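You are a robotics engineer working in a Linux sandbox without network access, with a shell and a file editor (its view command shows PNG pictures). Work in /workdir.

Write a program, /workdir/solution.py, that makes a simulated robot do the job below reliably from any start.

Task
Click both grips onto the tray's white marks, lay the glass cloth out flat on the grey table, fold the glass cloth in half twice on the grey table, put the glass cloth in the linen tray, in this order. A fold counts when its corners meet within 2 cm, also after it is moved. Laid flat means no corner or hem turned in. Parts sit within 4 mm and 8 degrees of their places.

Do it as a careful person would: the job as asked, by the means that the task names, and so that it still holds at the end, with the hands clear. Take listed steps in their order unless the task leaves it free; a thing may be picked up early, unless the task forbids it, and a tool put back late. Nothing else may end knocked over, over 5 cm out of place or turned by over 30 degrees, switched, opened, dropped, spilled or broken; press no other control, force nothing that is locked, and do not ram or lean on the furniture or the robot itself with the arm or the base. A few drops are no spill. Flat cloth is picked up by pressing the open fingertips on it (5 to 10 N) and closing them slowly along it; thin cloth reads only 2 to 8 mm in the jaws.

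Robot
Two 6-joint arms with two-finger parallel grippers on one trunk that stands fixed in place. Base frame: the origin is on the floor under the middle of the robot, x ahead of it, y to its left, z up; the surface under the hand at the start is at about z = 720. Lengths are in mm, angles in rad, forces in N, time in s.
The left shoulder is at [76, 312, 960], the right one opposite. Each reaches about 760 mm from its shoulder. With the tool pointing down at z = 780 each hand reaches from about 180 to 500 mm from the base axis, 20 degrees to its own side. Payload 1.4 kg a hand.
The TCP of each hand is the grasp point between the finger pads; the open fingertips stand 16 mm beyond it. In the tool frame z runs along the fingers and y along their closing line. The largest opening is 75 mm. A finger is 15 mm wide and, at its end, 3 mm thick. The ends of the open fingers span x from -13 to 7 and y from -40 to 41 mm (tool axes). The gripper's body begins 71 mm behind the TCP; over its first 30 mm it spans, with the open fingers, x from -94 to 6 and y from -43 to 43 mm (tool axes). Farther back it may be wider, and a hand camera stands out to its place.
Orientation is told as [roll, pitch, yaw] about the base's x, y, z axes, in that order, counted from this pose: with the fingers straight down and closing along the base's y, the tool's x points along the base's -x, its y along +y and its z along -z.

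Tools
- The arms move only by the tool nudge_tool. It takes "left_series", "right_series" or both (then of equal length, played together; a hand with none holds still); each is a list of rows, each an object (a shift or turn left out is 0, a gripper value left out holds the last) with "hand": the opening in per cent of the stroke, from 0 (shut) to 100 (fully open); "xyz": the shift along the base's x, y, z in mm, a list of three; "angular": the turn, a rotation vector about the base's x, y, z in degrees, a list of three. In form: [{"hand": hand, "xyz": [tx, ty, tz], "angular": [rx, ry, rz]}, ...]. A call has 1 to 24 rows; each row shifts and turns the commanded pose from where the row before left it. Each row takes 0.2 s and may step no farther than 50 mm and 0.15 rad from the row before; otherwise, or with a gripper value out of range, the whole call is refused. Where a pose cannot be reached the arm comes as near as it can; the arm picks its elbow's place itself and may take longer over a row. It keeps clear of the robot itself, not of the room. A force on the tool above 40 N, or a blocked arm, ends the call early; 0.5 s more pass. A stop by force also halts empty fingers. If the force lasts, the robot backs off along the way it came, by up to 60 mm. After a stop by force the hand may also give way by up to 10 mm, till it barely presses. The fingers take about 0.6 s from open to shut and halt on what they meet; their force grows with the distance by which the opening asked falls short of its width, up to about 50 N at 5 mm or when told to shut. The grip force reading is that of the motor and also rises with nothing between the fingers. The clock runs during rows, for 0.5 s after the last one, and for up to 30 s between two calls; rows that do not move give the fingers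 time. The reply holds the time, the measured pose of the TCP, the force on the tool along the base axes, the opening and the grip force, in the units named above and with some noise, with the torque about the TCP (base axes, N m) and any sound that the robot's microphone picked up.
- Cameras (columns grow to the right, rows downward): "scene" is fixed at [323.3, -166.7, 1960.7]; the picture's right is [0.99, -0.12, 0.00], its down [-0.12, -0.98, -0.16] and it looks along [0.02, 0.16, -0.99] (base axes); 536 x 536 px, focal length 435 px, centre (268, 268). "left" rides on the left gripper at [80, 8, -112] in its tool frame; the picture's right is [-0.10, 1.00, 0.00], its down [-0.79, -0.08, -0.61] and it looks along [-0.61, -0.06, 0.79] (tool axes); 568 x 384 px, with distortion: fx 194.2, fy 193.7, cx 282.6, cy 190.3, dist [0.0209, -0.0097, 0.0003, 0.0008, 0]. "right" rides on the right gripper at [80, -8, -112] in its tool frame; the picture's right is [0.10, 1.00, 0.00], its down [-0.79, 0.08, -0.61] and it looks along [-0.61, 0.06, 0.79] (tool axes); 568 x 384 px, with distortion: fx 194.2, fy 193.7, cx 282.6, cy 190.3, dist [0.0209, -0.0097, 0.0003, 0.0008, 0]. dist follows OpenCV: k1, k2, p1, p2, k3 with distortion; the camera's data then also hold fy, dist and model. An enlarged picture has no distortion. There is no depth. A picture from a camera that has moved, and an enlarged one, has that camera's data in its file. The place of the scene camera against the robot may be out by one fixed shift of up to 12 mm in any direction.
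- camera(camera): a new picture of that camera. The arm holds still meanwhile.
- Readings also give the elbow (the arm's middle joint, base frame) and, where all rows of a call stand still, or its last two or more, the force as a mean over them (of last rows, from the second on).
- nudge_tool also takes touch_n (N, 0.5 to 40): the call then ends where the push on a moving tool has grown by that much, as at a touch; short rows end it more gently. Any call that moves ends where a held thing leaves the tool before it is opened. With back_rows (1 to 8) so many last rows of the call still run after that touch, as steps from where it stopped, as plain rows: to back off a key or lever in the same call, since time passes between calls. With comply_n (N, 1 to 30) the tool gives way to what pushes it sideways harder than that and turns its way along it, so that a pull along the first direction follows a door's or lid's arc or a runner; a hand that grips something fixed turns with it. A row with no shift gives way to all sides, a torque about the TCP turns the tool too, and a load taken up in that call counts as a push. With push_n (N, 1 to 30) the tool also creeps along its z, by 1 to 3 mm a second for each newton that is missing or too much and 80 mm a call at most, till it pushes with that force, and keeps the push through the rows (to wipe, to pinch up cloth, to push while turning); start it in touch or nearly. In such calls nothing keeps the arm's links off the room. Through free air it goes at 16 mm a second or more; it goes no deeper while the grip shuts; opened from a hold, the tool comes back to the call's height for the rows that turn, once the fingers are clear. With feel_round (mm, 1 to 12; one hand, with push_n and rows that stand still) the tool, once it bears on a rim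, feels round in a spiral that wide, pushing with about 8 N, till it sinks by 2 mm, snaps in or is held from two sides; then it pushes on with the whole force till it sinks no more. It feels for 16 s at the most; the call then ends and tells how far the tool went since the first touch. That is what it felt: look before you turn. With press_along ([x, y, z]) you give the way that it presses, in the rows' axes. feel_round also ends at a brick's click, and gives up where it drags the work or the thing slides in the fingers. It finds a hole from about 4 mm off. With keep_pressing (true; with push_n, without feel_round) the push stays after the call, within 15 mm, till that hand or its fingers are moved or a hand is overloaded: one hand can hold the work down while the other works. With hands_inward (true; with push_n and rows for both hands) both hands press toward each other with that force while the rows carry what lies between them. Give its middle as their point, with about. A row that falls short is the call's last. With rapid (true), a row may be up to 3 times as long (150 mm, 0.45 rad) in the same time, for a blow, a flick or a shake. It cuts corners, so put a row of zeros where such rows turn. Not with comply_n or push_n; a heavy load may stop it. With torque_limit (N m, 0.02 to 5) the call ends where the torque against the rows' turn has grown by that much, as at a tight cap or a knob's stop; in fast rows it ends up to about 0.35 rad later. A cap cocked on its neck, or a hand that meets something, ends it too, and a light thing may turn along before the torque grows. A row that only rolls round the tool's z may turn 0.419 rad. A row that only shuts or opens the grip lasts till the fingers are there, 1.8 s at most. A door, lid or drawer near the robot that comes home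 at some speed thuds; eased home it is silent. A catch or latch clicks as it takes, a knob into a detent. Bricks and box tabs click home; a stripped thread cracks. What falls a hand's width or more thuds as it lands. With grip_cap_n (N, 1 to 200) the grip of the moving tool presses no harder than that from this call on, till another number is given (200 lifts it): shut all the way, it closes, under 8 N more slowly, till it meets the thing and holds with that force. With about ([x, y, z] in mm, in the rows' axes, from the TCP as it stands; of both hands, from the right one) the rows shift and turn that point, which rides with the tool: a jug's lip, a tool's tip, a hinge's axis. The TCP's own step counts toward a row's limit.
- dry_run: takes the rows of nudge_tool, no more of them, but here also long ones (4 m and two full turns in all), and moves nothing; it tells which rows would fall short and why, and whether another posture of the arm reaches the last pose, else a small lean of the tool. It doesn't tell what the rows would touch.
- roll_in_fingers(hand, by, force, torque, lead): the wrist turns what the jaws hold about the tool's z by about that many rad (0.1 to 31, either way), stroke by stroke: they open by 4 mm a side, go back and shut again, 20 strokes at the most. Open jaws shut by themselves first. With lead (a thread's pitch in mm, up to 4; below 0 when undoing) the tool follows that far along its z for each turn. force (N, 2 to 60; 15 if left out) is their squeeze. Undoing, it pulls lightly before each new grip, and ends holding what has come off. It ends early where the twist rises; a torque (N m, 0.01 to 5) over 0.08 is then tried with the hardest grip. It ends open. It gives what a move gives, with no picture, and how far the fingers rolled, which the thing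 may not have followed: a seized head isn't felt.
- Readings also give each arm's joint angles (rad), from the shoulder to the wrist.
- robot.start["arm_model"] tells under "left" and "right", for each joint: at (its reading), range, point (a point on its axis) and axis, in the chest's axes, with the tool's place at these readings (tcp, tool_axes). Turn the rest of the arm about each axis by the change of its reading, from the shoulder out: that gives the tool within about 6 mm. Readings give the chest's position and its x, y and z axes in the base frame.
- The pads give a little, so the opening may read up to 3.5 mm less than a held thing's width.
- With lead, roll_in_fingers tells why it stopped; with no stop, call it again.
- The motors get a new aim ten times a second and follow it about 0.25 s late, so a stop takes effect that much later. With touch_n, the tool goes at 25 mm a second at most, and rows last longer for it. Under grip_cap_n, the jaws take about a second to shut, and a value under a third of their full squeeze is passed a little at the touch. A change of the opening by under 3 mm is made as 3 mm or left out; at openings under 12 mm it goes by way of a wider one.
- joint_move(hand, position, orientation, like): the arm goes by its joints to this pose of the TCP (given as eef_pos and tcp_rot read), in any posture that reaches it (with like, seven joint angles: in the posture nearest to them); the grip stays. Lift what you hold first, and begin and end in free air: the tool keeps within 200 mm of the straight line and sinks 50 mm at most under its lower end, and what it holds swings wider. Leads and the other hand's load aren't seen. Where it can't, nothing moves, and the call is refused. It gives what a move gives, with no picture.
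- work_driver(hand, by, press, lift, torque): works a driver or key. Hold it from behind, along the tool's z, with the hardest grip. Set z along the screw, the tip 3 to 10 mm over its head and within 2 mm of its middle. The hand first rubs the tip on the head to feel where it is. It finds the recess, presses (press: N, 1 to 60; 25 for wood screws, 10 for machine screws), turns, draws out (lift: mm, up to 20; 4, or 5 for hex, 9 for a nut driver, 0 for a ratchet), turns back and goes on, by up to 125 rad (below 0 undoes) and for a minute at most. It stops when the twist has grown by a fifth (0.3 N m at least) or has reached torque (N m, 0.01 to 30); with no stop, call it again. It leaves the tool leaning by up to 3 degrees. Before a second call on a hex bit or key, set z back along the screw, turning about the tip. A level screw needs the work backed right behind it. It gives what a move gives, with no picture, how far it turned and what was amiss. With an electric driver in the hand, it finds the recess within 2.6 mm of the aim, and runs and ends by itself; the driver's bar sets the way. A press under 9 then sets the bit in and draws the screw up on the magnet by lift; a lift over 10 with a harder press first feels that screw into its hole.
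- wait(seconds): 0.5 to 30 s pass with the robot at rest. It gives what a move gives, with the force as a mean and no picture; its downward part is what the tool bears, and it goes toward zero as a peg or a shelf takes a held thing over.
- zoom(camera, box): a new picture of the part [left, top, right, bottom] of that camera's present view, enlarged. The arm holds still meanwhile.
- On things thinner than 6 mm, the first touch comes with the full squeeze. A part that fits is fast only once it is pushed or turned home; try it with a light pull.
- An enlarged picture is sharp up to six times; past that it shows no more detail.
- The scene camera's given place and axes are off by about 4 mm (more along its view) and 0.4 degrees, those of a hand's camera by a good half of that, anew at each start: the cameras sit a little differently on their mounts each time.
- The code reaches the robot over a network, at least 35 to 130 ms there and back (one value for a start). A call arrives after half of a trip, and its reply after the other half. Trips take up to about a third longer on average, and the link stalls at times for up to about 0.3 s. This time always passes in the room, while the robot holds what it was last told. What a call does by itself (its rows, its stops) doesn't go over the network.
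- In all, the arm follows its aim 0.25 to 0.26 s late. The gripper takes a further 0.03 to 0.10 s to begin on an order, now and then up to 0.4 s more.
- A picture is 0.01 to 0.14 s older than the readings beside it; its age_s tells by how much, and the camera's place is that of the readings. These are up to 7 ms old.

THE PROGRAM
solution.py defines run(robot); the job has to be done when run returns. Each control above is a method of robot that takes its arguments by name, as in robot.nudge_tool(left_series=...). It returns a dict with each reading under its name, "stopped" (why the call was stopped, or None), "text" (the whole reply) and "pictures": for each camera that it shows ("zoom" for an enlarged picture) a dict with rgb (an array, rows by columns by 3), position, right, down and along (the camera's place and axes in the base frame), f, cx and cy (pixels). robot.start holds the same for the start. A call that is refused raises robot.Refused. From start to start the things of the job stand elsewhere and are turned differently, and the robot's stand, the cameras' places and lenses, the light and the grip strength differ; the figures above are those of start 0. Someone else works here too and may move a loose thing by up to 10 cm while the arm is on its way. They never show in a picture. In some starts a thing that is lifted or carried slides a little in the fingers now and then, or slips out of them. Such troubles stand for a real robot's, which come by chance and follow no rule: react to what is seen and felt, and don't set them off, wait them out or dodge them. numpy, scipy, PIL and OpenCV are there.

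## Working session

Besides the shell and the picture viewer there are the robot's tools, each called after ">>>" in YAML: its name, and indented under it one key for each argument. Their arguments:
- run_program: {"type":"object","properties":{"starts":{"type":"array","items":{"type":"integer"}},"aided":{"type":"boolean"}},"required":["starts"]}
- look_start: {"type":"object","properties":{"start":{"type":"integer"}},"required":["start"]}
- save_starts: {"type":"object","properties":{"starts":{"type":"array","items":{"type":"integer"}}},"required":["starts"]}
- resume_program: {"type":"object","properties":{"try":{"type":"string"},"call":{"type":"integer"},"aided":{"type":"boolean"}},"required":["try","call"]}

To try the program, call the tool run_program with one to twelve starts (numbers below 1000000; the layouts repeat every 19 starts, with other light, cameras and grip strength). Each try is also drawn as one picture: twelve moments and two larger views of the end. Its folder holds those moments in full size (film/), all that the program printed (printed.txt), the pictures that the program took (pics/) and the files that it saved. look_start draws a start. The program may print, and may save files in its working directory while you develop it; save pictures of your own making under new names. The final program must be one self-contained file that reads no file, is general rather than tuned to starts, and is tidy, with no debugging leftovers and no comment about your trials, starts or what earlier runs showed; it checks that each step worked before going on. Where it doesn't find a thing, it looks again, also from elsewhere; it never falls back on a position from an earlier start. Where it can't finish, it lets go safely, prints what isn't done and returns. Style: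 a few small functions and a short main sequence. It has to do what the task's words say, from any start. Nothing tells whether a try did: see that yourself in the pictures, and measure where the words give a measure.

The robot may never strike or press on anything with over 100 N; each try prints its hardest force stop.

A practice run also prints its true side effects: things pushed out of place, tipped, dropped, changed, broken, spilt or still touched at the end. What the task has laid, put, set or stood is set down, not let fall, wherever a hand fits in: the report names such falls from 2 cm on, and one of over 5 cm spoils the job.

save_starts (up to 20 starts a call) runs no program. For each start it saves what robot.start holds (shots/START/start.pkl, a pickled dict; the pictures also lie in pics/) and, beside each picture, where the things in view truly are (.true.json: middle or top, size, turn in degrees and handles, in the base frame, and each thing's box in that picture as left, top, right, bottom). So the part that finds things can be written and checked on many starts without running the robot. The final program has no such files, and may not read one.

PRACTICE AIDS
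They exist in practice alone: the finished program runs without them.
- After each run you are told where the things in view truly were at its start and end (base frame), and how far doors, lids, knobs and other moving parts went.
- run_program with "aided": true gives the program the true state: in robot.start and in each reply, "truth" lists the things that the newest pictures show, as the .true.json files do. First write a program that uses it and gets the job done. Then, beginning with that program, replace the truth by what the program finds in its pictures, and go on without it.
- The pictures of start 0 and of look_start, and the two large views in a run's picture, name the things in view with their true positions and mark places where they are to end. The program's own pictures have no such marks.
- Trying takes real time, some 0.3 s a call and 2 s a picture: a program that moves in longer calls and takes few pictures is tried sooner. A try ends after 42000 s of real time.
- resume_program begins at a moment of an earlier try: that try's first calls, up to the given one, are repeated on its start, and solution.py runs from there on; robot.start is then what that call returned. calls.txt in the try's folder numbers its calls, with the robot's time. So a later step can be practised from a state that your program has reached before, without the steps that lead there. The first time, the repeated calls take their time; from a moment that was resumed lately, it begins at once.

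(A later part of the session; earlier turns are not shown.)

View /workdir/m.png

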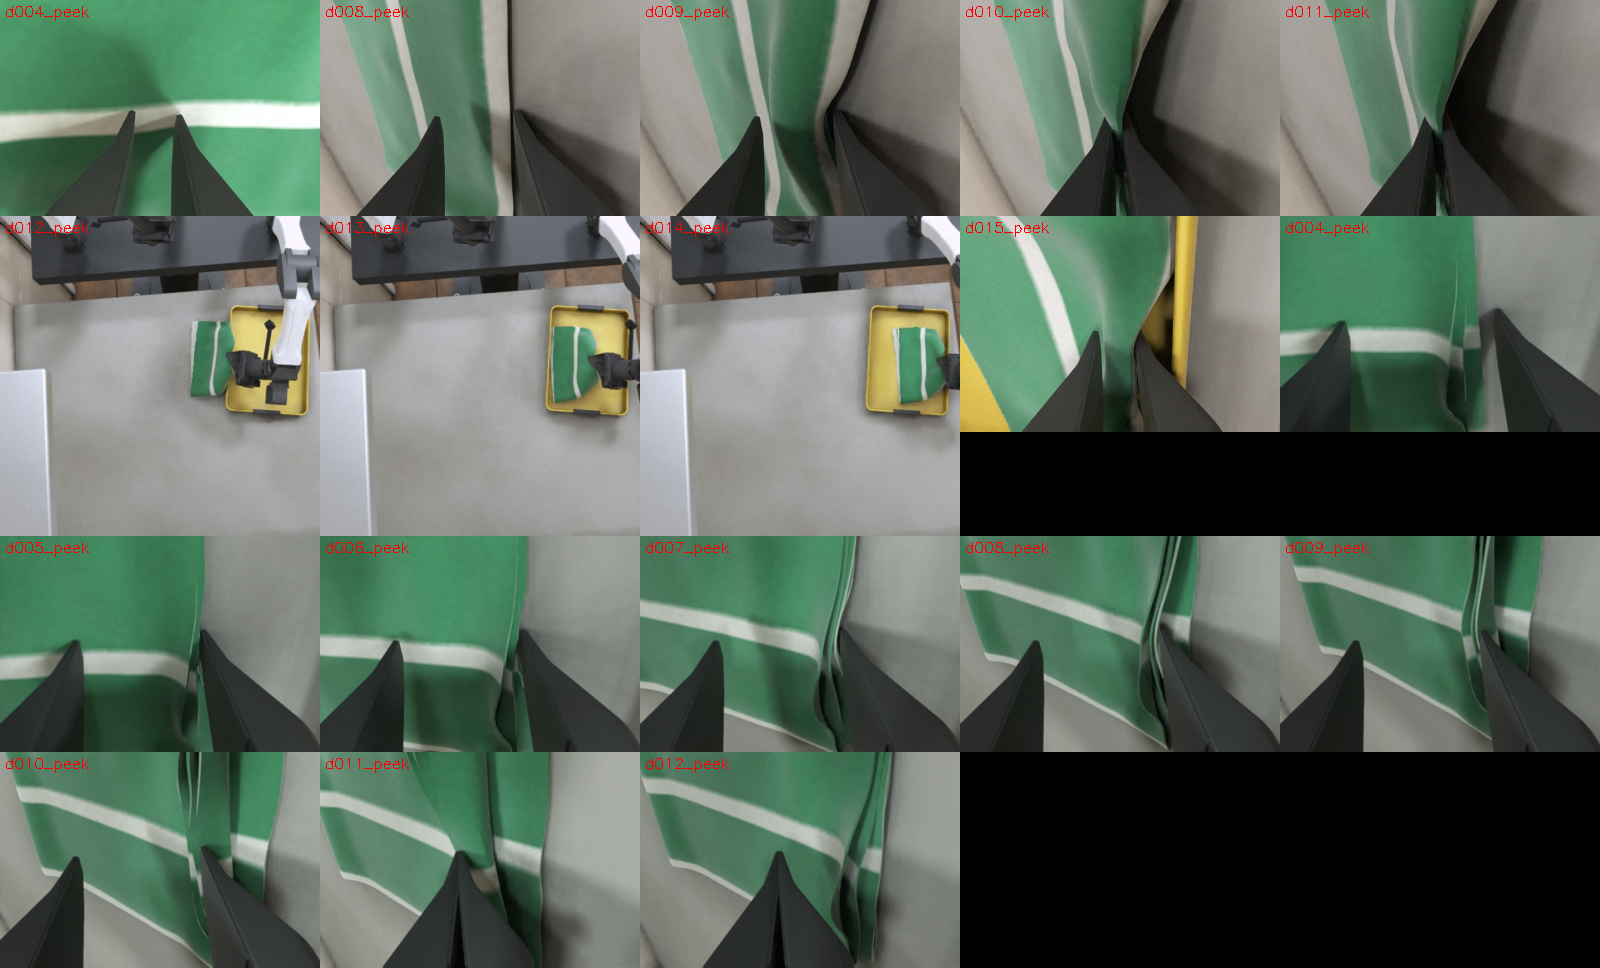

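```bash
cd /workdir && wc -l src/*.py && cat src/1_core.py
```

```text
   65 src/0_dev.py
  350 src/1_core.py
  124 src/2_vision.py
  249 src/3_tray.py
  129 src/4_see.py
  476 src/5_cloth.py
   60 src/6_main.py
 1453 total
"""Click two grips onto a tray, spread a glass cloth, fold it twice and lay it in the tray.

All places are in the frame of the scene camera's picture. The hand cameras are matched against what
that picture shows, and a running estimate of the arms' joint errors turns such places into commands.
"""
import copy
from collections import namedtuple
from contextlib import suppress
from itertools import product

import cv2
import numpy as np
from scipy import ndimage
from scipy.spatial import cKDTree
from scipy.spatial.transform import Rotation

np.set_printoptions(precision=1, suppress=True, linewidth=170)  # DEV
HANDS = ("left", "right")
UP = np.array([0.0, 0.0, 1.0])
TOOL_DOWN = np.diag([-1.0, 1.0, -1.0])
TABLE = 720.0
TIP = 16.5  # from the TCP down to where the fingertips touch
STROKE = 75.0
TRUNK = 238.0  # how far ahead an upright wrist has to stay to clear the robot
JOINT_STIFFNESS = np.array([70.0, 70.0, 70.0, 8.7, 8.7, 8.7])  # N m per rad

Pose = namedtuple("Pose", "pos rot")
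norm = np.linalg.norm


class Trouble(Exception):
    """A step did not go as planned."""


# ---------------------------------------------------------------- geometry

def unit(vector):
    return np.asarray(vector, float) / (norm(vector) + 1e-12)


def turn(rotation_vector):
    return cv2.Rodrigues(np.asarray(rotation_vector, float))[0]


def turn_between(start, end):
    return Rotation.from_matrix(end @ start.T).as_rotvec()


def heading(degrees):
    return np.array([np.cos(np.radians(degrees)), np.sin(np.radians(degrees)), 0.0])


def bearing(vector):
    return np.degrees(np.arctan2(vector[1], vector[0]))


def wrap(degrees, period=360.0):
    return (degrees + period / 2) % period - period / 2


def at(place, z):
    return np.array([place[0], place[1], z], float)


def raised(pose, height):
    return Pose(pose.pos + height * UP, pose.rot)


def facing(degrees, lean=0.0):
    """The tool with its camera behind it and its fingers leaning toward a bearing; it closes across that."""
    return turn(np.radians(degrees) * UP) @ turn([0.0, -np.radians(lean), 0.0]) @ TOOL_DOWN


# ---------------------------------------------------------------- the robot

class Arm:
    """Kinematics of one arm."""

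    def __init__(self, model, chest):
        self.real = [i for i, axis in enumerate(model["axis"]) if norm(axis) > 0.5]
        self.home = np.array(model["at"])[self.real]
        self.low, self.high = np.array(model["range"])[self.real].T
        self.points = np.array(model["point"])[self.real] + chest
        self.axes = np.array([unit(model["axis"][i]) for i in self.real])
        self.tool = Pose(np.array(model["tcp"]) + chest, np.array(model["tool_axes"]).T)

    def forward(self, joints):
        """The tool's pose, and its shift and turn per rad of each joint."""
        rot, shift, points, axes = np.eye(3), np.zeros(3), [], []
        for axis, point, angle in zip(self.axes, self.points, joints - self.home):
            points.append(rot @ point + shift)
            axes.append(rot @ axis)
            step = turn(axis * angle)
            shift, rot = shift + rot @ (point - step @ point), rot @ step
        pose = Pose(rot @ self.tool.pos + shift, rot @ self.tool.rot)
        return pose, np.vstack([np.cross(axes, pose.pos - np.array(points)).T, np.array(axes).T])

    def solve(self, pose, margin=0.0):
        """The joint angles that come nearest to a pose, and whether they reach it."""
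        low, high = self.low + margin * np.array([1, 1, 5, 1, 1, 1]), self.high - margin
        scale = np.repeat([1.0, 200.0], 3)
        joints = self.home.copy()
        for _ in range(25):
            now, slopes = self.forward(joints)
            miss, slopes = scale * np.r_[pose.pos - now.pos, turn_between(now.rot, pose.rot)], scale[:, None] * slopes
            if norm(miss) < 0.3:
                return joints, True
            step = np.linalg.solve(slopes.T @ slopes + 30 * np.eye(6), slopes.T @ miss)
            joints = np.clip(joints + step * min(1.0, 0.5 / np.abs(step).max()), low, high)
        return joints, False


class Calibration:
    """A Kalman filter for both arms' joint errors and the scene camera's shift."""

    FIRST = np.radians([0.7, 0.7, 1.0, 2.5, 2.0, 2.5])
    DRIFT = np.radians([0.25, 0.25, 0.35, 0.9, 0.6, 0.6])

    def __init__(self):
        self.state = np.zeros(15)
        self.spread = np.diag(np.r_[self.FIRST, self.FIRST, 9.0, 9.0, 1.5] ** 2)
        self.posture = {}

    @staticmethod
    def effect(hand, slopes):
        blocks = [slopes * (hand == other) for other in HANDS]
        return np.hstack(blocks + [np.eye(6, 3)])

    def error(self, hand, slopes):
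        return self.effect(hand, slopes) @ self.state

    def doubt(self, hand, joints, slopes):
        """The covariance of the error at a new posture."""
        share = min(1.0, 0.1 + norm(joints - self.posture.get(hand, joints)))
        self.posture[hand] = joints
        own = np.arange(6) + 6 * HANDS.index(hand)
        self.spread[own, own] += share * self.DRIFT ** 2
        effect = self.effect(hand, slopes)
        return effect @ self.spread @ effect.T

    def learn(self, hand, slopes, change, before, after):
        gain = self.spread @ self.effect(hand, slopes).T @ np.linalg.inv(before)
        self.state += gain @ change
        self.spread -= gain @ (before - after) @ gain.T


class Rig:
    """The robot with its commanded poses, its latest readings and its calibration."""

    def __init__(self, robot):
        self.robot, self.now = robot, robot.start
        if "left_eef_pos" not in self.now:  # DEV
            self.now = robot.wait(seconds=0.5)  # DEV
        if "scene" not in robot.start["pictures"]:  # DEV
            robot.start["pictures"]["scene"] = robot.camera(camera="scene")["pictures"]["scene"]  # DEV
        self.scene = View(robot.start["pictures"]["scene"])
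        self.arms = {h: Arm(robot.start["arm_model"][h], np.array(self.now["chest position"])) for h in HANDS}
        self.aim = {h: self.read(h) for h in HANDS}
        self.trim = {h: np.zeros(6) for h in HANDS}  # what the joints' sag and friction take from a command just now
        self.jolted = set()  # hands whose command is not known well since a stop
        self.mount = {h: np.zeros(3) for h in HANDS}  # how far each camera sits off its given place, in tool axes
        self.clicks = 0
        self.calibration = Calibration()

    def read(self, hand):
        rot = Rotation.from_euler("xyz", self.now[hand + "_tcp_rot"]).as_matrix() @ TOOL_DOWN
        return Pose(np.array(self.now[hand + "_eef_pos"]), rot)

    def joints(self, hand):
        return np.array(self.now[hand + "_joint angles"])[self.arms[hand].real]

    def width(self, hand):
        return self.now[hand + "_grip_width"]

    def error(self, hand, joints):
        return self.calibration.error(hand, self.arms[hand].forward(joints)[1])

    def pose(self, hand):
        """Where the tool truly is, as far as is known."""
        read, error = self.read(hand), self.error(hand, self.joints(hand))
        return Pose(read.pos + error[:3], turn(error[3:]) @ read.rot)

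    def command(self, hand, pose, load=(0.0, 0.0, 0.0)):
        """The command that brings the tool truly to a pose, also where a load (N) acts on its fingertips."""
        arm = self.arms[hand]
        slopes = arm.forward(arm.solve(pose)[0])[1]
        torques = slopes.T @ np.r_[load, np.cross(-TIP * UP, load)] / 1000
        change = self.trim[hand] - self.calibration.error(hand, slopes) - slopes @ (torques / JOINT_STIFFNESS)
        return Pose(pose.pos + change[:3], turn(change[3:]) @ pose.rot)

    def reaches(self, hand, pose, load=(0.0, 0.0, 0.0)):
        goal = self.command(hand, pose, load)
        overhang = 42 * max(0.0, -goal.rot[0, 0]) + 105 * min(goal.rot[0, 2], 0.55)
        return goal.pos[0] - overhang > TRUNK and self.arms[hand].solve(goal, 0.08)[1]

    def play(self, rows, **options):
        """Send rows; a stop, a slip or a row that falls short is trouble."""
        for first in range(0, len(next(iter(rows.values()))), 24):
            self.now = self.robot.nudge_tool(**{h + "_series": r[first:first + 24] for h, r in rows.items()}, **options)
            notes(self.now)  # DEV
            self.clicks += any(line.startswith("heard") and ("snap" in line or "click" in line) for line in self.now["text"].splitlines())
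            if self.now["stopped"] or "out of reach" in self.now["text"]:
                self.aim.update({h: self.read(h) for h in rows})
                self.jolted.update(rows)
                raise Trouble(self.now["stopped"] or "a place is out of reach")

    def steer(self, paths, step=30.0, openings=(), **options):
        """Play paths of commanded poses, at most step mm a row, with an opening of the jaws for each pose if given."""
        rows = {h: [] for h in paths}
        for index, goals in enumerate(zip(*paths.values())):
            legs = {h: (goal.pos - self.aim[h].pos, turn_between(self.aim[h].rot, goal.rot)) for h, goal in zip(paths, goals)}
            count = int(max(max(norm(shift) / step, norm(spin) / min(0.14, 0.006 * step)) for shift, spin in legs.values())) + 1
            jaws = {"hand": 100 * openings[index] / STROKE} if len(openings) else {}
            for hand, (shift, spin) in legs.items():
                rows[hand] += [{"xyz": (shift / count).tolist(), "angular": np.degrees(spin / count).tolist(), **jaws}] * count
            self.aim.update(zip(paths, goals))
        self.play(rows, **options)

    def move(self, paths, step=30.0, load=(0.0, 0.0, 0.0), **options):
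        """Move hands together through true poses: one pose or a list of them for each."""
        paths = {h: [path] if isinstance(path, Pose) else path for h, path in paths.items()}
        self.steer({h: [self.command(h, pose, load) for pose in path] for h, path in paths.items()}, step, **options)

    def travel(self, goals):
        """Move hands through free air the way that their joints turn, rising or sinking evenly."""
        paths = {}
        for hand, goal in goals.items():
            arm, start = self.arms[hand], self.pose(hand)
            self.trim[hand] = np.zeros(6)
            if hand in self.jolted:
                self.jolted.remove(hand)
                self.aim[hand] = self.read(hand)
            first, last = arm.solve(start)[0], arm.solve(goal)[0]
            between = {share: arm.forward(first + share * (last - first))[0] for share in (0.25, 0.5, 0.75)}
            paths[hand] = [Pose(at(pose.pos, start.pos[2] + share * (goal.pos - start.pos)[2]), pose.rot) for share, pose in between.items()] + [goal]
        self.move(paths, step=48)

    def settle(self, goals, within=1.0, tries=4):
        """Go to poses in free air and work off what the soft joints fall short of them."""
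        self.move(goals, step=15)
        for _ in range(tries):
            misses = {h: np.r_[goal.pos - self.pose(h).pos, turn_between(self.pose(h).rot, goal.rot)] for h, goal in goals.items()}
            if all(norm(miss[:3]) < within and norm(miss[3:]) < 0.009 * within for miss in misses.values()):
                return
            for hand, miss in misses.items():
                self.trim[hand] += 0.9 * miss
            self.move(goals)

    def press(self, goals, force):
        """Bear down on what the tools rest on at these poses, without skidding."""
        self.move(goals, step=7, load=force * UP)

    def rests_at(self, hand, goal, fingers=2):
        """Correct the calibration by a tool that rests at a goal's height, and on two fingers at its slope; gives by how much it was off."""
        joints, pose = self.joints(hand), self.pose(hand)
        slopes = self.arms[hand].forward(joints)[1]
        before = self.calibration.doubt(hand, joints, slopes)
        felt = np.array([np.r_[UP, 0, 0, 0], np.r_[0, 0, 0, np.cross(pose.rot[:, 1], UP)]])
        miss = np.array([goal.pos[2] - pose.pos[2], goal.rot[2, 1] - pose.rot[2, 1]])
        gain = before @ felt.T @ np.linalg.inv(felt @ before @ felt.T + np.diag([0.4, 0.002 if fingers == 2 else 1.0]) ** 2)
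        self.calibration.learn(hand, slopes, gain @ miss, before, before - gain @ felt @ before)
        return miss

    def unload(self, hands):
        """Take the push off the tools, so that they cannot spring forward."""
        with suppress(Trouble):
            self.steer({h: [raised(self.read(h), 2)] for h in hands}, step=20)

    def jaws(self, hands, *openings, **options):
        self.play({h: [{"hand": 100 * mm / STROKE} for mm in openings] for h in hands}, **options)

    def enlarge(self, camera, view, centre, half):
        """An enlarged picture of a square on the table, of which a view shows the whole."""
        corners = view.pixels([at(centre, TABLE) + 1.2 * half * heading(angle) for angle in range(0, 360, 30)])
        size = np.array(view.image.shape[1::-1])
        span = int(min(np.ptp(corners, axis=0).max(), size.min()))
        left, top = np.clip(corners.mean(0) - span / 2, 0, size - span).astype(int).tolist()
        reply = self.robot.zoom(camera=camera, box=[left, top, left + span, top + span])
        self.truth = reply.get("truth")  # DEV
        return View(reply["pictures"]["zoom"])

    def look(self, centre, half):
        return self.enlarge("scene", self.scene, centre, half)

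    def placed(self, hand, view):
        """A picture of a hand's camera, placed where that camera truly is."""
        read = self.read(hand)
        view = view.moved(read.pos, np.r_[read.rot @ self.mount[hand], 0, 0, 0])
        return view.moved(read.pos, self.error(hand, self.joints(hand)))

    def glance(self, hand):
        reply = self.robot.camera(camera=hand)
        self.truth = reply.get("truth")  # DEV
        return self.placed(hand, View(reply["pictures"][hand]))

    def peer(self, hand, centre, half):
        return self.placed(hand, self.enlarge(hand, self.glance(hand), centre, half))

    def sight_fingers(self, hand):
        """Learn how a camera sits on its hand from where it shows the tip of the shut fingers."""
        self.jaws([hand], 0)
        view, pose, steps = self.glance(hand), self.pose(hand), np.arange(-12, 12.1, 0.25)
        tip, across = pose.pos + pose.rot @ [5.0, 0.0, 15.3], pose.rot[:, 1]
        down = np.cross(unit(tip - view.centre), across)
        light = view.sample(tip + steps[:, None, None] * down + steps[None, :, None] * across).max(-1)
        dark = biggest(light < np.sqrt(np.percentile(light, 2) * np.median(light)))
        top = np.argmax(dark.sum(1) > 8)
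        end = dark[top + 6:top + 18]
        print("   fingers", hand, steps[top], (end * steps).sum() / end.sum(), end.sum() / 48)  # DEV
        if abs(steps[top]) < 7 and 3.5 < end.sum() / 48 < 6.5:
            self.mount[hand] -= (steps[top] * down + (end * steps).sum() / end.sum() * across) @ pose.rot

    def locate(self, hand, outline, colour, blur=1.0):
        """Correct the calibration by matching a hand's picture to a known outline; gives the corrected picture."""
        view, pose, joints = self.glance(hand), self.pose(hand), self.joints(hand)
        places, normals = borders(colour(view.image))
        clear = clear_of_fingers(view, pose, self.width(hand), places)
        slopes = self.arms[hand].forward(joints)[1]
        before = self.calibration.doubt(hand, joints, slopes)
        points, tangents = outline(view)
        change, after, fitted = align(places[clear], normals[clear], lambda change: drawn(view.moved(pose.pos, change), points, tangents), before, blur)
        show_fit(self, hand, view.moved(pose.pos, change), points, change, after, fitted, clear.sum(), before)  # DEV
        if fitted < 60 or change @ np.linalg.solve(before, change) > 45:
            raise Trouble("the hand camera does not see things where they were")
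        self.calibration.learn(hand, slopes, change, before, after)
        return view.moved(pose.pos, change)



PARKED = {"left": Pose(np.array([170.0, 520.0, 960.0]), facing(30)), "right": Pose(np.array([130.0, -80.0, 1010.0]), facing(75, 25))}


def park(rig, hands=HANDS):
    """Take hands up and out of the scene camera's way."""
    poses = {h: rig.pose(h) for h in hands}
    with suppress(Trouble):
        rig.move({h: Pose(at(pose.pos, max(pose.pos[2], 830)), pose.rot) for h, pose in poses.items()}, step=40)
    rig.travel({h: PARKED[h] for h in hands})


def let_go(rig, hands):
    """Open hands where they are, and park them."""
    opening = max(40, *(rig.width(h) for h in hands))
    for _ in range(4):
        rig.unload(hands)
        with suppress(Trouble):
            rig.jaws(hands, opening)
        if min(rig.width(h) for h in hands) > opening - 5:
            break
    park(rig, hands)
```

```bash
cd /workdir && cat src/5_cloth.py
```

```text
# ---------------------------------------------------------------- taking hold of the cloth

TOUCH = TABLE + TIP  # the TCP's height when the fingertips stand on the table
PINCH = 42.0  # the opening with which the pinch of a hem begins
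MIDDLE_PINCH = 48.0  # and that of the middle line
INSET = (25.5, 7.5)  # from a corner to its pinch: along the long edge, and inward
NEAR_EDGE = 285.0  # where the spread cloth is to begin, clear of the trunk


def sight_tray(rig, tray):
    """Learn both arms' errors from the tray, in postures like those for the cloth."""
    for hand in HANDS:
        for across, z, degrees, lean in ((-190, 880, 40, 25), (-170, 830, 15, 30)):
            place = tray.point(-110, across, z)
            rig.travel({hand: holding(rig, hand, np.r_[max(place[0], 335), place[1:]], facing(degrees, lean))})
            rig.sight_fingers(hand)
            rig.locate(hand, tray.outline, yellowness)
        park(rig, [hand])


def leaning(rig, hand, place, degrees, leans=(20, 27, 34, 41, 47, 10, 0, -10)):
    """The tool at a place with the first lean that reaches it."""
    for lean in leans:
        pose = Pose(place, facing(degrees, lean))
        if rig.reaches(hand, pose) and rig.reaches(hand, pose, 12 * UP) and rig.reaches(hand, raised(pose, 90)):
            return pose
    raise Trouble("a place on the cloth is out of reach")


def tilted(rot, way, degrees):
    """A tool's orientation with the wrist tipped along a level way."""
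    return turn(np.radians(degrees) * np.cross(UP, way)) @ rot


def holding(rig, hand, place, rot, way=heading(180)):
    """The pose at a place, tilted along a way or leant as little as the reach needs."""
    for tilt, lean in sorted(product(range(-42, 46, 7), range(-25, 46, 5)), key=lambda change: 2 * change[0] ** 2 + change[1] ** 2):
        pose = Pose(place, tilted(rot, way, tilt) @ turn([0.0, -np.radians(lean), 0.0]))
        if rig.reaches(hand, pose):
            if tilt or lean: print("      holding", hand, place, tilt, lean)  # DEV
            return pose
    raise Trouble("a place for the cloth is out of reach")


def through(*stages):
    return {h: [stage[h] for stage in stages] for h in stages[0]}


def approach(rig, cloth, goals, opening):
    """Come over a cloth that lies level, and match the hands' pictures to it."""
    rig.jaws(list(goals), opening)
    rig.travel({h: holding(rig, h, goal.pos + 120 * UP, goal.rot) for h, goal in goals.items()})
    for hand in goals:
        rig.locate(hand, cloth.outline, greenness)
    rig.move({h: raised(goal, 50) for h, goal in goals.items()})
    for hand in goals:
        rig.locate(hand, cloth.outline, greenness)


def bear_down(rig, goals, force):
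    """Press the open fingertips down till they have found the table's height and slope; gives the poses in which they rest."""
    rig.settle({h: raised(goal, 8) for h, goal in goals.items()})
    rig.move({h: raised(goal, 1) for h, goal in goals.items()}, step=8)
    for _ in range(4):
        with suppress(Trouble):
            rig.press(goals, force)
        misses = [rig.rests_at(h, goal) for h, goal in goals.items()]
        print("      felt", [(round(m[0], 1), round(np.degrees(m[1]), 2)) for m in misses], [rig.now[h + "_contact_force"][2] for h in goals], [rig.pose(h).pos - goal.pos for h, goal in goals.items()])  # DEV
        goals = {h: Pose(at(rig.pose(h).pos, goal.pos[2]), goal.rot) for h, goal in goals.items()}
        if all(abs(slope) < 0.008 and abs(height) < 2 for height, slope in misses):
            break
    return goals


def pinch(rig, goals, force=10, gather=32):
    """Press the open fingertips on the cloth, gather a pleat, take it with the weight off and lift it a little; gives the poses of the pinch."""
    goals = bear_down(rig, goals, 12)
    peek(rig, goals, "pressed")  # DEV
    narrow = max(max(rig.width(h) for h in goals) - gather, 13)
    for _ in range(6):
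        with suppress(Trouble):  # a call may end as the cloth shifts under the fingers
            rig.press(goals, force)
            rig.jaws(list(goals), *np.arange(max(rig.width(h) for h in goals) - 7, narrow + 3, -7), narrow)
            break
    peek(rig, goals, "gathered")  # DEV
    with suppress(Trouble):
        rig.move({h: raised(goal, 1.5) for h, goal in goals.items()}, step=8)
    for _ in range(3):
        with suppress(Trouble):
            rig.jaws(list(goals), 0)
            break
    print("      shut", [rig.pose(h).pos - goal.pos for h, goal in goals.items()])  # DEV
    with suppress(Trouble):
        rig.move({h: raised(goal, 22) for h, goal in goals.items()}, step=15)
    peek(rig, goals, f"pinched {[rig.width(h) for h in goals]}")  # DEV
    return goals


def check_hold(rig, hands, layers=1):
    if min(rig.width(h) for h in hands) < 1.8 * layers - 0.9:
        raise Trouble("the fingers do not hold the cloth")


def smooth_out(rig, goals, outward):
    """Set pinched hems down, and open the fingers on them so that the outer ones iron the pleats flat."""
    rig.settle({h: raised(goal, 8) for h, goal in goals.items()}, within=2, tries=2)
    rig.move({h: raised(goal, 1) for h, goal in goals.items()}, step=8)
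    rig.press(goals, 5)
    openings = np.linspace(14, PINCH, 4)
    paths = {h: [Pose(goal.pos + opening / 2 * outward[h], goal.rot) for opening in openings] for h, goal in goals.items()}
    rig.move(paths, load=5 * UP, openings=openings)
    peek(rig, goals, "opened")  # DEV
    rig.move({h: [raised(rig.pose(h), height) for height in (0, 45)] for h in goals}, step=12)


# ---------------------------------------------------------------- spreading

def outward_of(corner):
    return side_of(corner.hand) * heading(corner.inward + 90)


def corner_pose(rig, hand, corner, inset=INSET):
    return leaning(rig, hand, at(corner.place - inset[0] * outward_of(corner) + inset[1] * heading(corner.inward), TOUCH), corner.inward)


def close_look(rig, hand, corner, within):
    """Find a corner again in the hand's picture."""
    view = rig.glance(hand)
    seen = find_corners(view, corner.place, within + 45, corner.inward + np.arange(-15, 16, 3), step=0.5 if within < 30 else 1.0, by_stripe=0)
    print("   near", hand, [(round(float(k.score), 2), (k.place - corner.place)[:2].round(1).tolist(), int(k.inward), k.hand, k.hemmed) for k in seen]); save("close", view.image)  # DEV
    seen = [other for other in seen if other[3:] == corner[3:] and norm(other.place - corner.place) < within]
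    if not seen:
        raise Trouble("the corner is no longer there")
    return seen[0]


def take_corner(rig, hand, corner):
    """Pinch up the hem next to a corner, with the outer finger just on its edge."""
    rig.jaws([hand], 62)
    rig.travel({hand: raised(corner_pose(rig, hand, corner), 90)})
    for _ in range(3):
        rig.jaws([hand], 62)
        rig.move({hand: raised(corner_pose(rig, hand, corner), 55)})
        corner = close_look(rig, hand, corner, 45)
        rig.settle({hand: raised(corner_pose(rig, hand, corner), 8)}, within=1.5)
        corner = close_look(rig, hand, corner, 15)
        rig.jaws([hand], PINCH)
        goals = pinch(rig, {hand: corner_pose(rig, hand, corner)})
        if 1.2 < rig.width(hand) < 3.3:
            return goals[hand]
        smooth_out(rig, goals, {hand: outward_of(corner)})
    raise Trouble("a corner would not be pinched")


def draw_out(rig, hand, corner, target):
    """Slide a corner to another place under the open fingertips, and turn it square to the robot."""
    rig.jaws([hand], 24)
    rig.travel({hand: raised(corner_pose(rig, hand, corner), 90)})
    rig.move({hand: raised(corner_pose(rig, hand, corner), 55)})
    bear_down(rig, {hand: corner_pose(rig, hand, close_look(rig, hand, corner, 45), (23, 13))}, 8)
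    rig.move({hand: leaning(rig, hand, at(target, TOUCH), 0)}, step=12, load=7 * UP)
    peek(rig, [hand], "slid")  # DEV
    rig.move({hand: [raised(rig.pose(hand), height) for height in (0, 45)]}, step=12)
    park(rig, [hand])


def tighten(rig, stage, span, most):
    """Draw the hands apart till the cloth holds them back; gives the span that keeps it just taut."""
    for span in np.arange(span + 12, most, 12):
        rig.move(stage(span), step=10)
        reached = (rig.pose("left").pos - rig.pose("right").pos)[1]
        if span - reached > 14:
            break
    print("   span", span, round(reached, 1))  # DEV
    return reached + 5


def hang_and_lay(rig, corners, middle):
    """Lift the cloth by two corners till it hangs free, and draw it down over the table."""
    first = take_corner(rig, "right", corners["right"])
    rig.move({"right": Pose(first.pos - 20 * outward_of(corners["right"]) + 15 * UP, first.rot)}, step=15)
    take_corner(rig, "left", corners["left"])

    def both(x, height, lean, span):
        return {h: Pose(np.array([x, middle + side_of(h) * span / 2, TOUCH + height]), facing(0, lean)) for h in HANDS}

    def furthest(xs, height, lean):
        return next(x for x in xs if all(rig.reaches(h, pose) for h, pose in both(x, height, lean, span).items()))

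    span = LONG - 2 * INSET[0] - PINCH - 20
    far, end = furthest(range(720, 400, -10), SHORT, 82) - 8, furthest(range(int(NEAR_EDGE), 400, 5), 0, 0) + INSET[1]
    rig.move(through(both(430, 170, 45, span - 15), both(540, SHORT, 68, span), both(far, SHORT, 82, span)), step=25)
    span = tighten(rig, lambda span: both(far, SHORT, 82, span), span, LONG - 20)
    peek(rig, [], f"hang {far} {end}")  # DEV
    rig.move(through(both(far, SHORT - 35, 80, span), both(end + 90, 90, 30, span), both(end + 5, 30, 3, span), both(end, 18, 0, span)), step=20)
    smooth_out(rig, both(end + 2, 0, 0, span), {h: side_of(h) * heading(90) for h in HANDS})
    park(rig)


def spread_further(rig, cloth, middle):
    """Take one step toward a flat cloth."""
    corners = corner_pair(cloth.corners(), 0)
    if not corners:
        raise Trouble("no two corners lie open")
    left = corners["left"]
    if norm(left.place - corners["right"].place) < 300:
        target = left.place + 130 * heading(left.inward + 135)
        draw_out(rig, "right", left, (max(target[0], 350), target[1]))
    else:
        hang_and_lay(rig, corners, middle)


# ---------------------------------------------------------------- folding

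def stripe_border(view, place, line, reach=20):
    """The point near a place where, going along a bearing, the green gives way to a stripe."""
    points = grid(at(place, CLOTH_LEVEL - 1), (reach, 6), line, 0.25)
    green = (view.sample(points, greenness) > 0).mean(1) > 0.5
    ends = np.nonzero(green[:-1] & ~green[1:])[0]
    if not len(ends):
        raise Trouble("a stripe is not in sight")
    return points[ends[0], 24]


def lopsidedness(rig, hand, line):
    """How much more cloth lies beyond a pinch of the middle line than before it."""
    view, place = rig.glance(hand), rig.pose(hand).pos
    far, near = (stripe_border(view, place + 55 * heading(way), way, 35) for way in (line, line + 180))
    print("      lopsided", hand, round((far - place) @ heading(line), 1), round((near - place) @ heading(line), 1))  # DEV
    return (far + near - 2 * place) @ heading(line) - STRIPE


def take_middle(rig, hand, goal, line):
    """Pinch up the long middle line at one of its ends."""
    for _ in range(3):
        rig.jaws([hand], MIDDLE_PINCH)
        rig.settle({hand: raised(goal, 9)})
        goal = Pose(at(stripe_border(rig.glance(hand), goal.pos, line), TOUCH), goal.rot)
        held = pinch(rig, {hand: goal}, force=14)
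        if 1.2 < rig.width(hand) < 3.3 and abs(lopsidedness(rig, hand, line)) < 10:
            return held[hand]
        print("   RETRY middle", hand, rig.width(hand))  # DEV
        smooth_out(rig, held, {hand: np.zeros(3)})
    raise Trouble("the cloth's middle would not be pinched")


def first_fold(rig, cloth, flat, middle):
    """Lift the long middle line till both halves hang together, and draw them down away from the robot."""
    ends = {h: flat[h].mean(0) for h in HANDS}
    line = bearing(ends["left"] - ends["right"]) - 90
    goals = {h: leaning(rig, h, at(ends[h] - 14 * side_of(h) * heading(line + 90), TOUCH), line - 90 * side_of(h), (10, 0, 20)) for h in HANDS}
    approach(rig, cloth, goals, MIDDLE_PINCH)
    goals = {h: take_middle(rig, h, goal, line) for h, goal in goals.items()}
    span, end = norm(goals["left"].pos - goals["right"].pos) + 4, 500

    def both(x, height):
        places = {h: np.array([x, middle + side_of(h) * span / 2, TOUCH + height]) for h in HANDS}
        return {h: holding(rig, h, places[h], facing(-90 * side_of(h), 10)) for h in HANDS}

    rig.move(through(both(460, 185), both(end - 238, 175)), step=20)
    check_hold(rig, HANDS)
    peek(rig, [], "hang")  # DEV
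    rig.move(through(*(both(end - short, height) for short, height in ((232, 166), (155, 138), (105, 108), (58, 62), (14, 18), (0, 9)))), step=15)
    rig.move(through(*(both(end + opening / 2, 8) for opening in (16, 32, 48))), openings=(16, 32, 48))
    rig.move(through(both(end + 24, 9), both(end + 22, 55)), step=15)
    park(rig)


def strip_end(rig, guess, degrees):
    """The middle of the folded cloth's end that lies near a place, looking along the cloth toward it."""
    points = grid(at(guess, CLOTH_LEVEL), (50, 110), degrees)
    green = rig.look(guess, 120).sample(points, greenness) > 0
    across = green[:10].mean(0) > 0.8
    if across.sum() < 40:
        raise Trouble("the cloth's end is not in sight")
    last = len(green) - 1 - green[::-1, across].argmax(0)
    print("      end", last[::14] - 50)  # DEV
    return points[int(np.median(last)), 110]


def second_fold(rig, cloth):
    """Sweep up both layers of the strip's right end and roll it over onto the left one, till the fold lies at the middle."""
    centre, size, line = cloth.box()
    line = wrap(line - 90, 180)
    way, across, half = heading(line + 90), heading(line), size[0] / 2
    start = at(centre - half * way, TOUCH)

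    def over(forward, height, tilt=0.0):
        return {"right": holding(rig, "right", start + forward * way + height * UP, tilted(facing(line, 15), -way, tilt), -way)}

    def stripe_at(forward):
        return (stripe_border(rig.glance("right"), start + forward * way, line, 35) - rig.pose("right").pos) @ across

    approach(rig, cloth, over(19, 1, 2.4), 52)
    rig.settle(over(19, 9, 2.4))
    stripe = stripe_at(25) + rig.pose("right").pos @ across
    stripe += 8 - pinch(rig, over(19, 1, 2.4))["right"].pos @ across  # the pinch draws the corners in a little
    check_hold(rig, ["right"], layers=2)
    far = strip_end(rig, centre + half * way, line + 90)
    rig.move(through(over(70, 70), over(160, 140), over(half, 175)), step=20)
    start = at(far - 2 * half * way, TOUCH)
    rig.move(over(2 * half - 150, 125), step=15)
    forward = 2 * half - 66
    for _ in range(5):
        aside = stripe_at(2 * half - 20) - stripe
        start = start + ((rig.pose("right").pos - start) @ across + aside) * across
        rig.move(over(forward, 60), step=15)
        excess = (far - strip_end(rig, far - half * way, line - 90)) @ way - half + 3
        print("   at", round(forward - 2 * half), "excess", round(excess, 1), "aside", round(aside, 1), "stripe", round(stripe, 1))  # DEV
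        if excess < 2.5:
            break
        forward += np.clip(1.5 * excess, 7, 30)
    start = start + (stripe_at(2 * half - 20) - stripe) * across
    rig.move(over(forward + 6, 18), step=12)
    print("   aside", round(stripe_at(2 * half - 15) - stripe, 1))  # DEV
    rig.jaws(["right"], 14, 30, 30)
    peek(rig, ["right"], "opened")  # DEV
    rig.move(through(over(forward + 41, 16), over(forward + 47, 35), over(forward + 47, 70)), step=10)
    park(rig, ["right"])


def uncurl(rig, cloth):
    """Pin the packet with one finger, stroke its curled corners down with the other, and bend them the other way."""
    centre, size, line = cloth.box()
    line = wrap(line - 90, 180)
    way = heading(line + 90)
    end = strip_end(rig, centre + size[0] / 2 * way, line + 90)
    pin = leaning(rig, "left", at(end - 75 * way - 55 * heading(line), TOUCH + 4), line, (15, 20, 27, 10))

    def opened(opening, lift=0.0):
        return {"left": Pose(pin.pos + opening / 2 * way + lift / 2 * UP, tilted(pin.rot, -way, np.degrees(lift / opening)))}

    def stroke(openings, force, lift=0.0):
        with suppress(Trouble):
            rig.move(through(*(opened(opening, lift * min(1, opening / 25 - 0.6)) for opening in openings)), load=force * UP, openings=openings)

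    approach(rig, cloth, opened(26), 26)
    pin = Pose(bear_down(rig, opened(26), 8)["left"].pos - 13 * way, pin.rot)
    stroke(np.linspace(26, 62, 6), 6, lift=3.5)
    with suppress(Trouble):
        rig.press(opened(62), 11)
    stroke((55, 48, 41, 34), 11)
    peek(rig, ["left"], "gathered")  # DEV
    stroke((42, 50, 58), 7)
    rig.move({"left": [raised(rig.pose("left"), height) for height in (0, 45)]}, step=12)
    peek(rig, ["left"], "up")  # DEV
    park(rig, ["left"])


# ---------------------------------------------------------------- putting it away

ASIDE = Pose(np.array([340.0, -335.0, 1020.0]), facing(0, 28))  # where the right hand leaves room for the left one


def slide(rig, cloth, target):
    """Push the packet to a place under the fingertips, and turn it square to the robot."""
    centre, _, line = cloth.box()
    start = holding(rig, "right", at(centre, TOUCH + 4), facing(wrap(line - 90, 180) + 45, 10))
    approach(rig, cloth, {"right": start}, 20)
    rig.settle({"right": raised(start, 8)}, within=2, tries=2)
    rig.move({"right": raised(start, 1)}, step=8)
    rig.press({"right": start}, 6)
    rig.move({"right": holding(rig, "right", at(target, TOUCH + 4), facing(45, 10))}, step=15, load=6 * UP)
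    rig.move({"right": [raised(rig.pose("right"), height) for height in (0, 45)]}, step=12)
    park(rig, ["right"])


def find_mouth(view, place, line):
    """Where the table shows under the bottom layer's edge: the middle of that gap, its width and its height."""
    points = grid(at(place, TABLE), (25, 40), line - 90, 0.5)
    light = ndimage.uniform_filter(view.sample(points, lightness), (1, 3))
    cloth = (view.sample(points, greenness) > 0) | (light > 1.2 * np.minimum.accumulate(light) + 6)
    cloth[-1] = True
    depths, columns = ndimage.median_filter(cloth.argmax(0) / 2, 5), np.arange(points.shape[1])
    flat = np.abs(depths - np.percentile(depths, 30)) < 4
    for _ in range(4):
        edge = np.polyval(np.polyfit(columns[flat], depths[flat], 1), columns)
        flat = np.abs(depths - edge) < 1.5 * np.median(np.abs(depths - edge)) + 0.3
    gap = biggest(depths - edge > 3.5)
    middle = int(columns[gap].mean()) if gap.any() else len(columns) // 2
    im = view.sample(points); im[(2 * depths).astype(int), columns] = (255, 0, 0); im[np.clip(2 * edge, 0, 100).astype(int), columns] = np.where(gap[:, None], (255, 255, 0), (0, 0, 255)); save("peek", cv2.resize(im[::-1], None, fx=2, fy=2, interpolation=cv2.INTER_NEAREST))  # DEV
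    print("      mouth", round(edge[middle] - 25, 1), middle / 2 - 40, "wide", gap.sum() / 2, "high", round((depths - edge).max(), 1))  # DEV
    return points[0, middle] + edge[middle] * heading(line - 90), gap.sum() / 2, (depths - edge).max()


def raise_arch(rig, cloth, end, line):
    """Gather all four layers into an arch behind their loose end, while the left camera watches; gives the arch's mouth."""
    across, roll = heading(line), 2.0
    pin = Pose(at(end - 32 * heading(line + 90) - 8 * across, TOUCH + 4), facing(line + 90, 38))
    approach(rig, cloth, {"right": pin}, STROKE)
    for _ in range(4):
        rig.settle({"right": raised(pin, 10)}, within=2)
        rig.move({"right": raised(pin, 1)}, step=8)
        rig.press({"right": Pose(pin.pos, tilted(pin.rot, -across, roll))}, 14)
        rig.rests_at("right", pin, fingers=1)
        before = rig.pose("right").pos
        rig.jolted.add("right")
        for openings in ((70, 65, 60, 56), (51,)):
            with suppress(Trouble):
                rig.jaws(["right"], *openings, push_n=25, press_along=[0, 0, -1], keep_pressing=True)
            mouth, width, height = find_mouth(rig.peer("left", end, 45), end, line)
            print("   arch w", rig.width("right"), "roll", round(roll, 1), rig.now["right_contact_force"], rig.now["right_ft_torque"][1], (rig.pose("right").pos - before).round(1))  # DEV
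            if width > 15 and height > 10:
                return mouth
        roll += 0.22 * (rig.pose("right").pos - before) @ across  # the hand drifts toward the finger that bears more
        leave_arch(rig, line)
    raise Trouble("the packet's end would not rise")


def leave_arch(rig, line):
    """Open the right hand on the arch, which irons it, and lift that hand."""
    with suppress(Trouble):
        rig.jaws(["right"], 63, 69, STROKE)
    pose = rig.pose("right")
    rig.steer({"right": [raised(rig.aim["right"], 20), raised(rig.aim["right"], 30)]}, step=10)
    rig.travel({"right": Pose(pose.pos - 25 * heading(line + 90) + 45 * UP, pose.rot)})


def take_packet(rig, cloth):
    """Put a finger of the left hand under the arched loose end, and take all four layers by their faces; gives the packet's bearing."""
    centre, size, line = cloth.box()
    line = wrap(line - 90, 180)
    way, rot = heading(line + 90), tilted(facing(line), heading(line + 90), 45)
    end = strip_end(rig, centre + size[0] / 2 * way, line + 90)

    def wedge(place, height=0.0, opening=44.0):
        return {"left": Pose(at(place, TABLE + height) - TIP * rot[:, 2] - (opening / 2 + 3) * rot[:, 1], rot)}

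    watch = end + 50 * heading(line) + 25 * way
    approach(rig, cloth, wedge(watch), 44)
    rig.settle(wedge(watch, 8), within=2, tries=2)
    rig.press(wedge(watch), 4)
    rig.rests_at("left", wedge(watch)["left"], fingers=1)
    mouth = raise_arch(rig, cloth, end, line)
    rig.move(wedge(watch, 8), step=10)
    rig.settle(wedge(mouth + 8 * way, 4))
    rig.press(wedge(mouth + 8 * way), 3)
    rig.move(wedge(mouth - 18 * way), step=8, load=2 * UP + 2 * way)
    peek(rig, ["left"], f"in {(rig.pose('left').pos - wedge(mouth - 18 * way)['left'].pos).round(1)}")  # DEV
    with suppress(Trouble):
        rig.move(through(*(wedge(mouth - 16 * way, *stage) for stage in ((4, 33), (7, 21), (9, 10)))), openings=(33, 21, 10))
    rig.jaws(["left"], 0)
    leave_arch(rig, line)
    rig.travel({"right": ASIDE})
    peek(rig, ["left"], f"alone {rig.width('left')}")  # DEV
    if not 3.5 < rig.width("left") < 5.5:
        rig.jaws(["left"], 25)
        rig.move(wedge(mouth + 25 * way, 12, 25), step=12)
        raise Trouble("the fingers do not hold all four layers")
    return line


def stow(rig, cloth, tray):
    """Let the packet hang from its loose end, and draw it down into the tray."""
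    line = take_packet(rig, cloth)
    start, way = rig.pose("left").pos, heading(line + 90)

    def carried(place, degrees, tilt=-15):  # with the wrist tipped back, the corners cannot fold under
        ahead = heading(degrees + 90)
        return holding(rig, "left", place, tilted(facing(degrees), ahead, tilt), ahead)

    def over(along, height, tilt=-15):
        return carried(tray.point(along, 10, FLOOR + TIP + height), tray.yaw - 90, tilt)

    rig.move({"left": [carried(start - 10 * way + 35 * UP, line, 10), carried(start - 40 * way + 110 * UP, line),
                       carried(at(start - 50 * way, TOUCH + 200), line - 25), carried(at(start - 50 * way, TOUCH + 285), line - 60),
                       carried(at((start + tray.point(-80, 0, 0)) / 2, TOUCH + 300), tray.yaw - 90), over(-90, 295), over(-122, 265)]}, step=20)
    peek(rig, ["left"], "hang")  # DEV
    check_hold(rig, ["left"], layers=2)
    rig.move({"left": [over(-120, 220), over(-80, 185), over(38, 85), over(82, 40), over(97, 22, -10)]}, step=14)
    peek(rig, ["left"], "low")  # DEV
    rig.move({"left": [over(97 + opening / 2, 22, -10) for opening in (14, 26)]}, openings=(14, 26))
    rig.move({"left": [over(112, 45), over(112, 90)]}, step=15)
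    park(rig)
```

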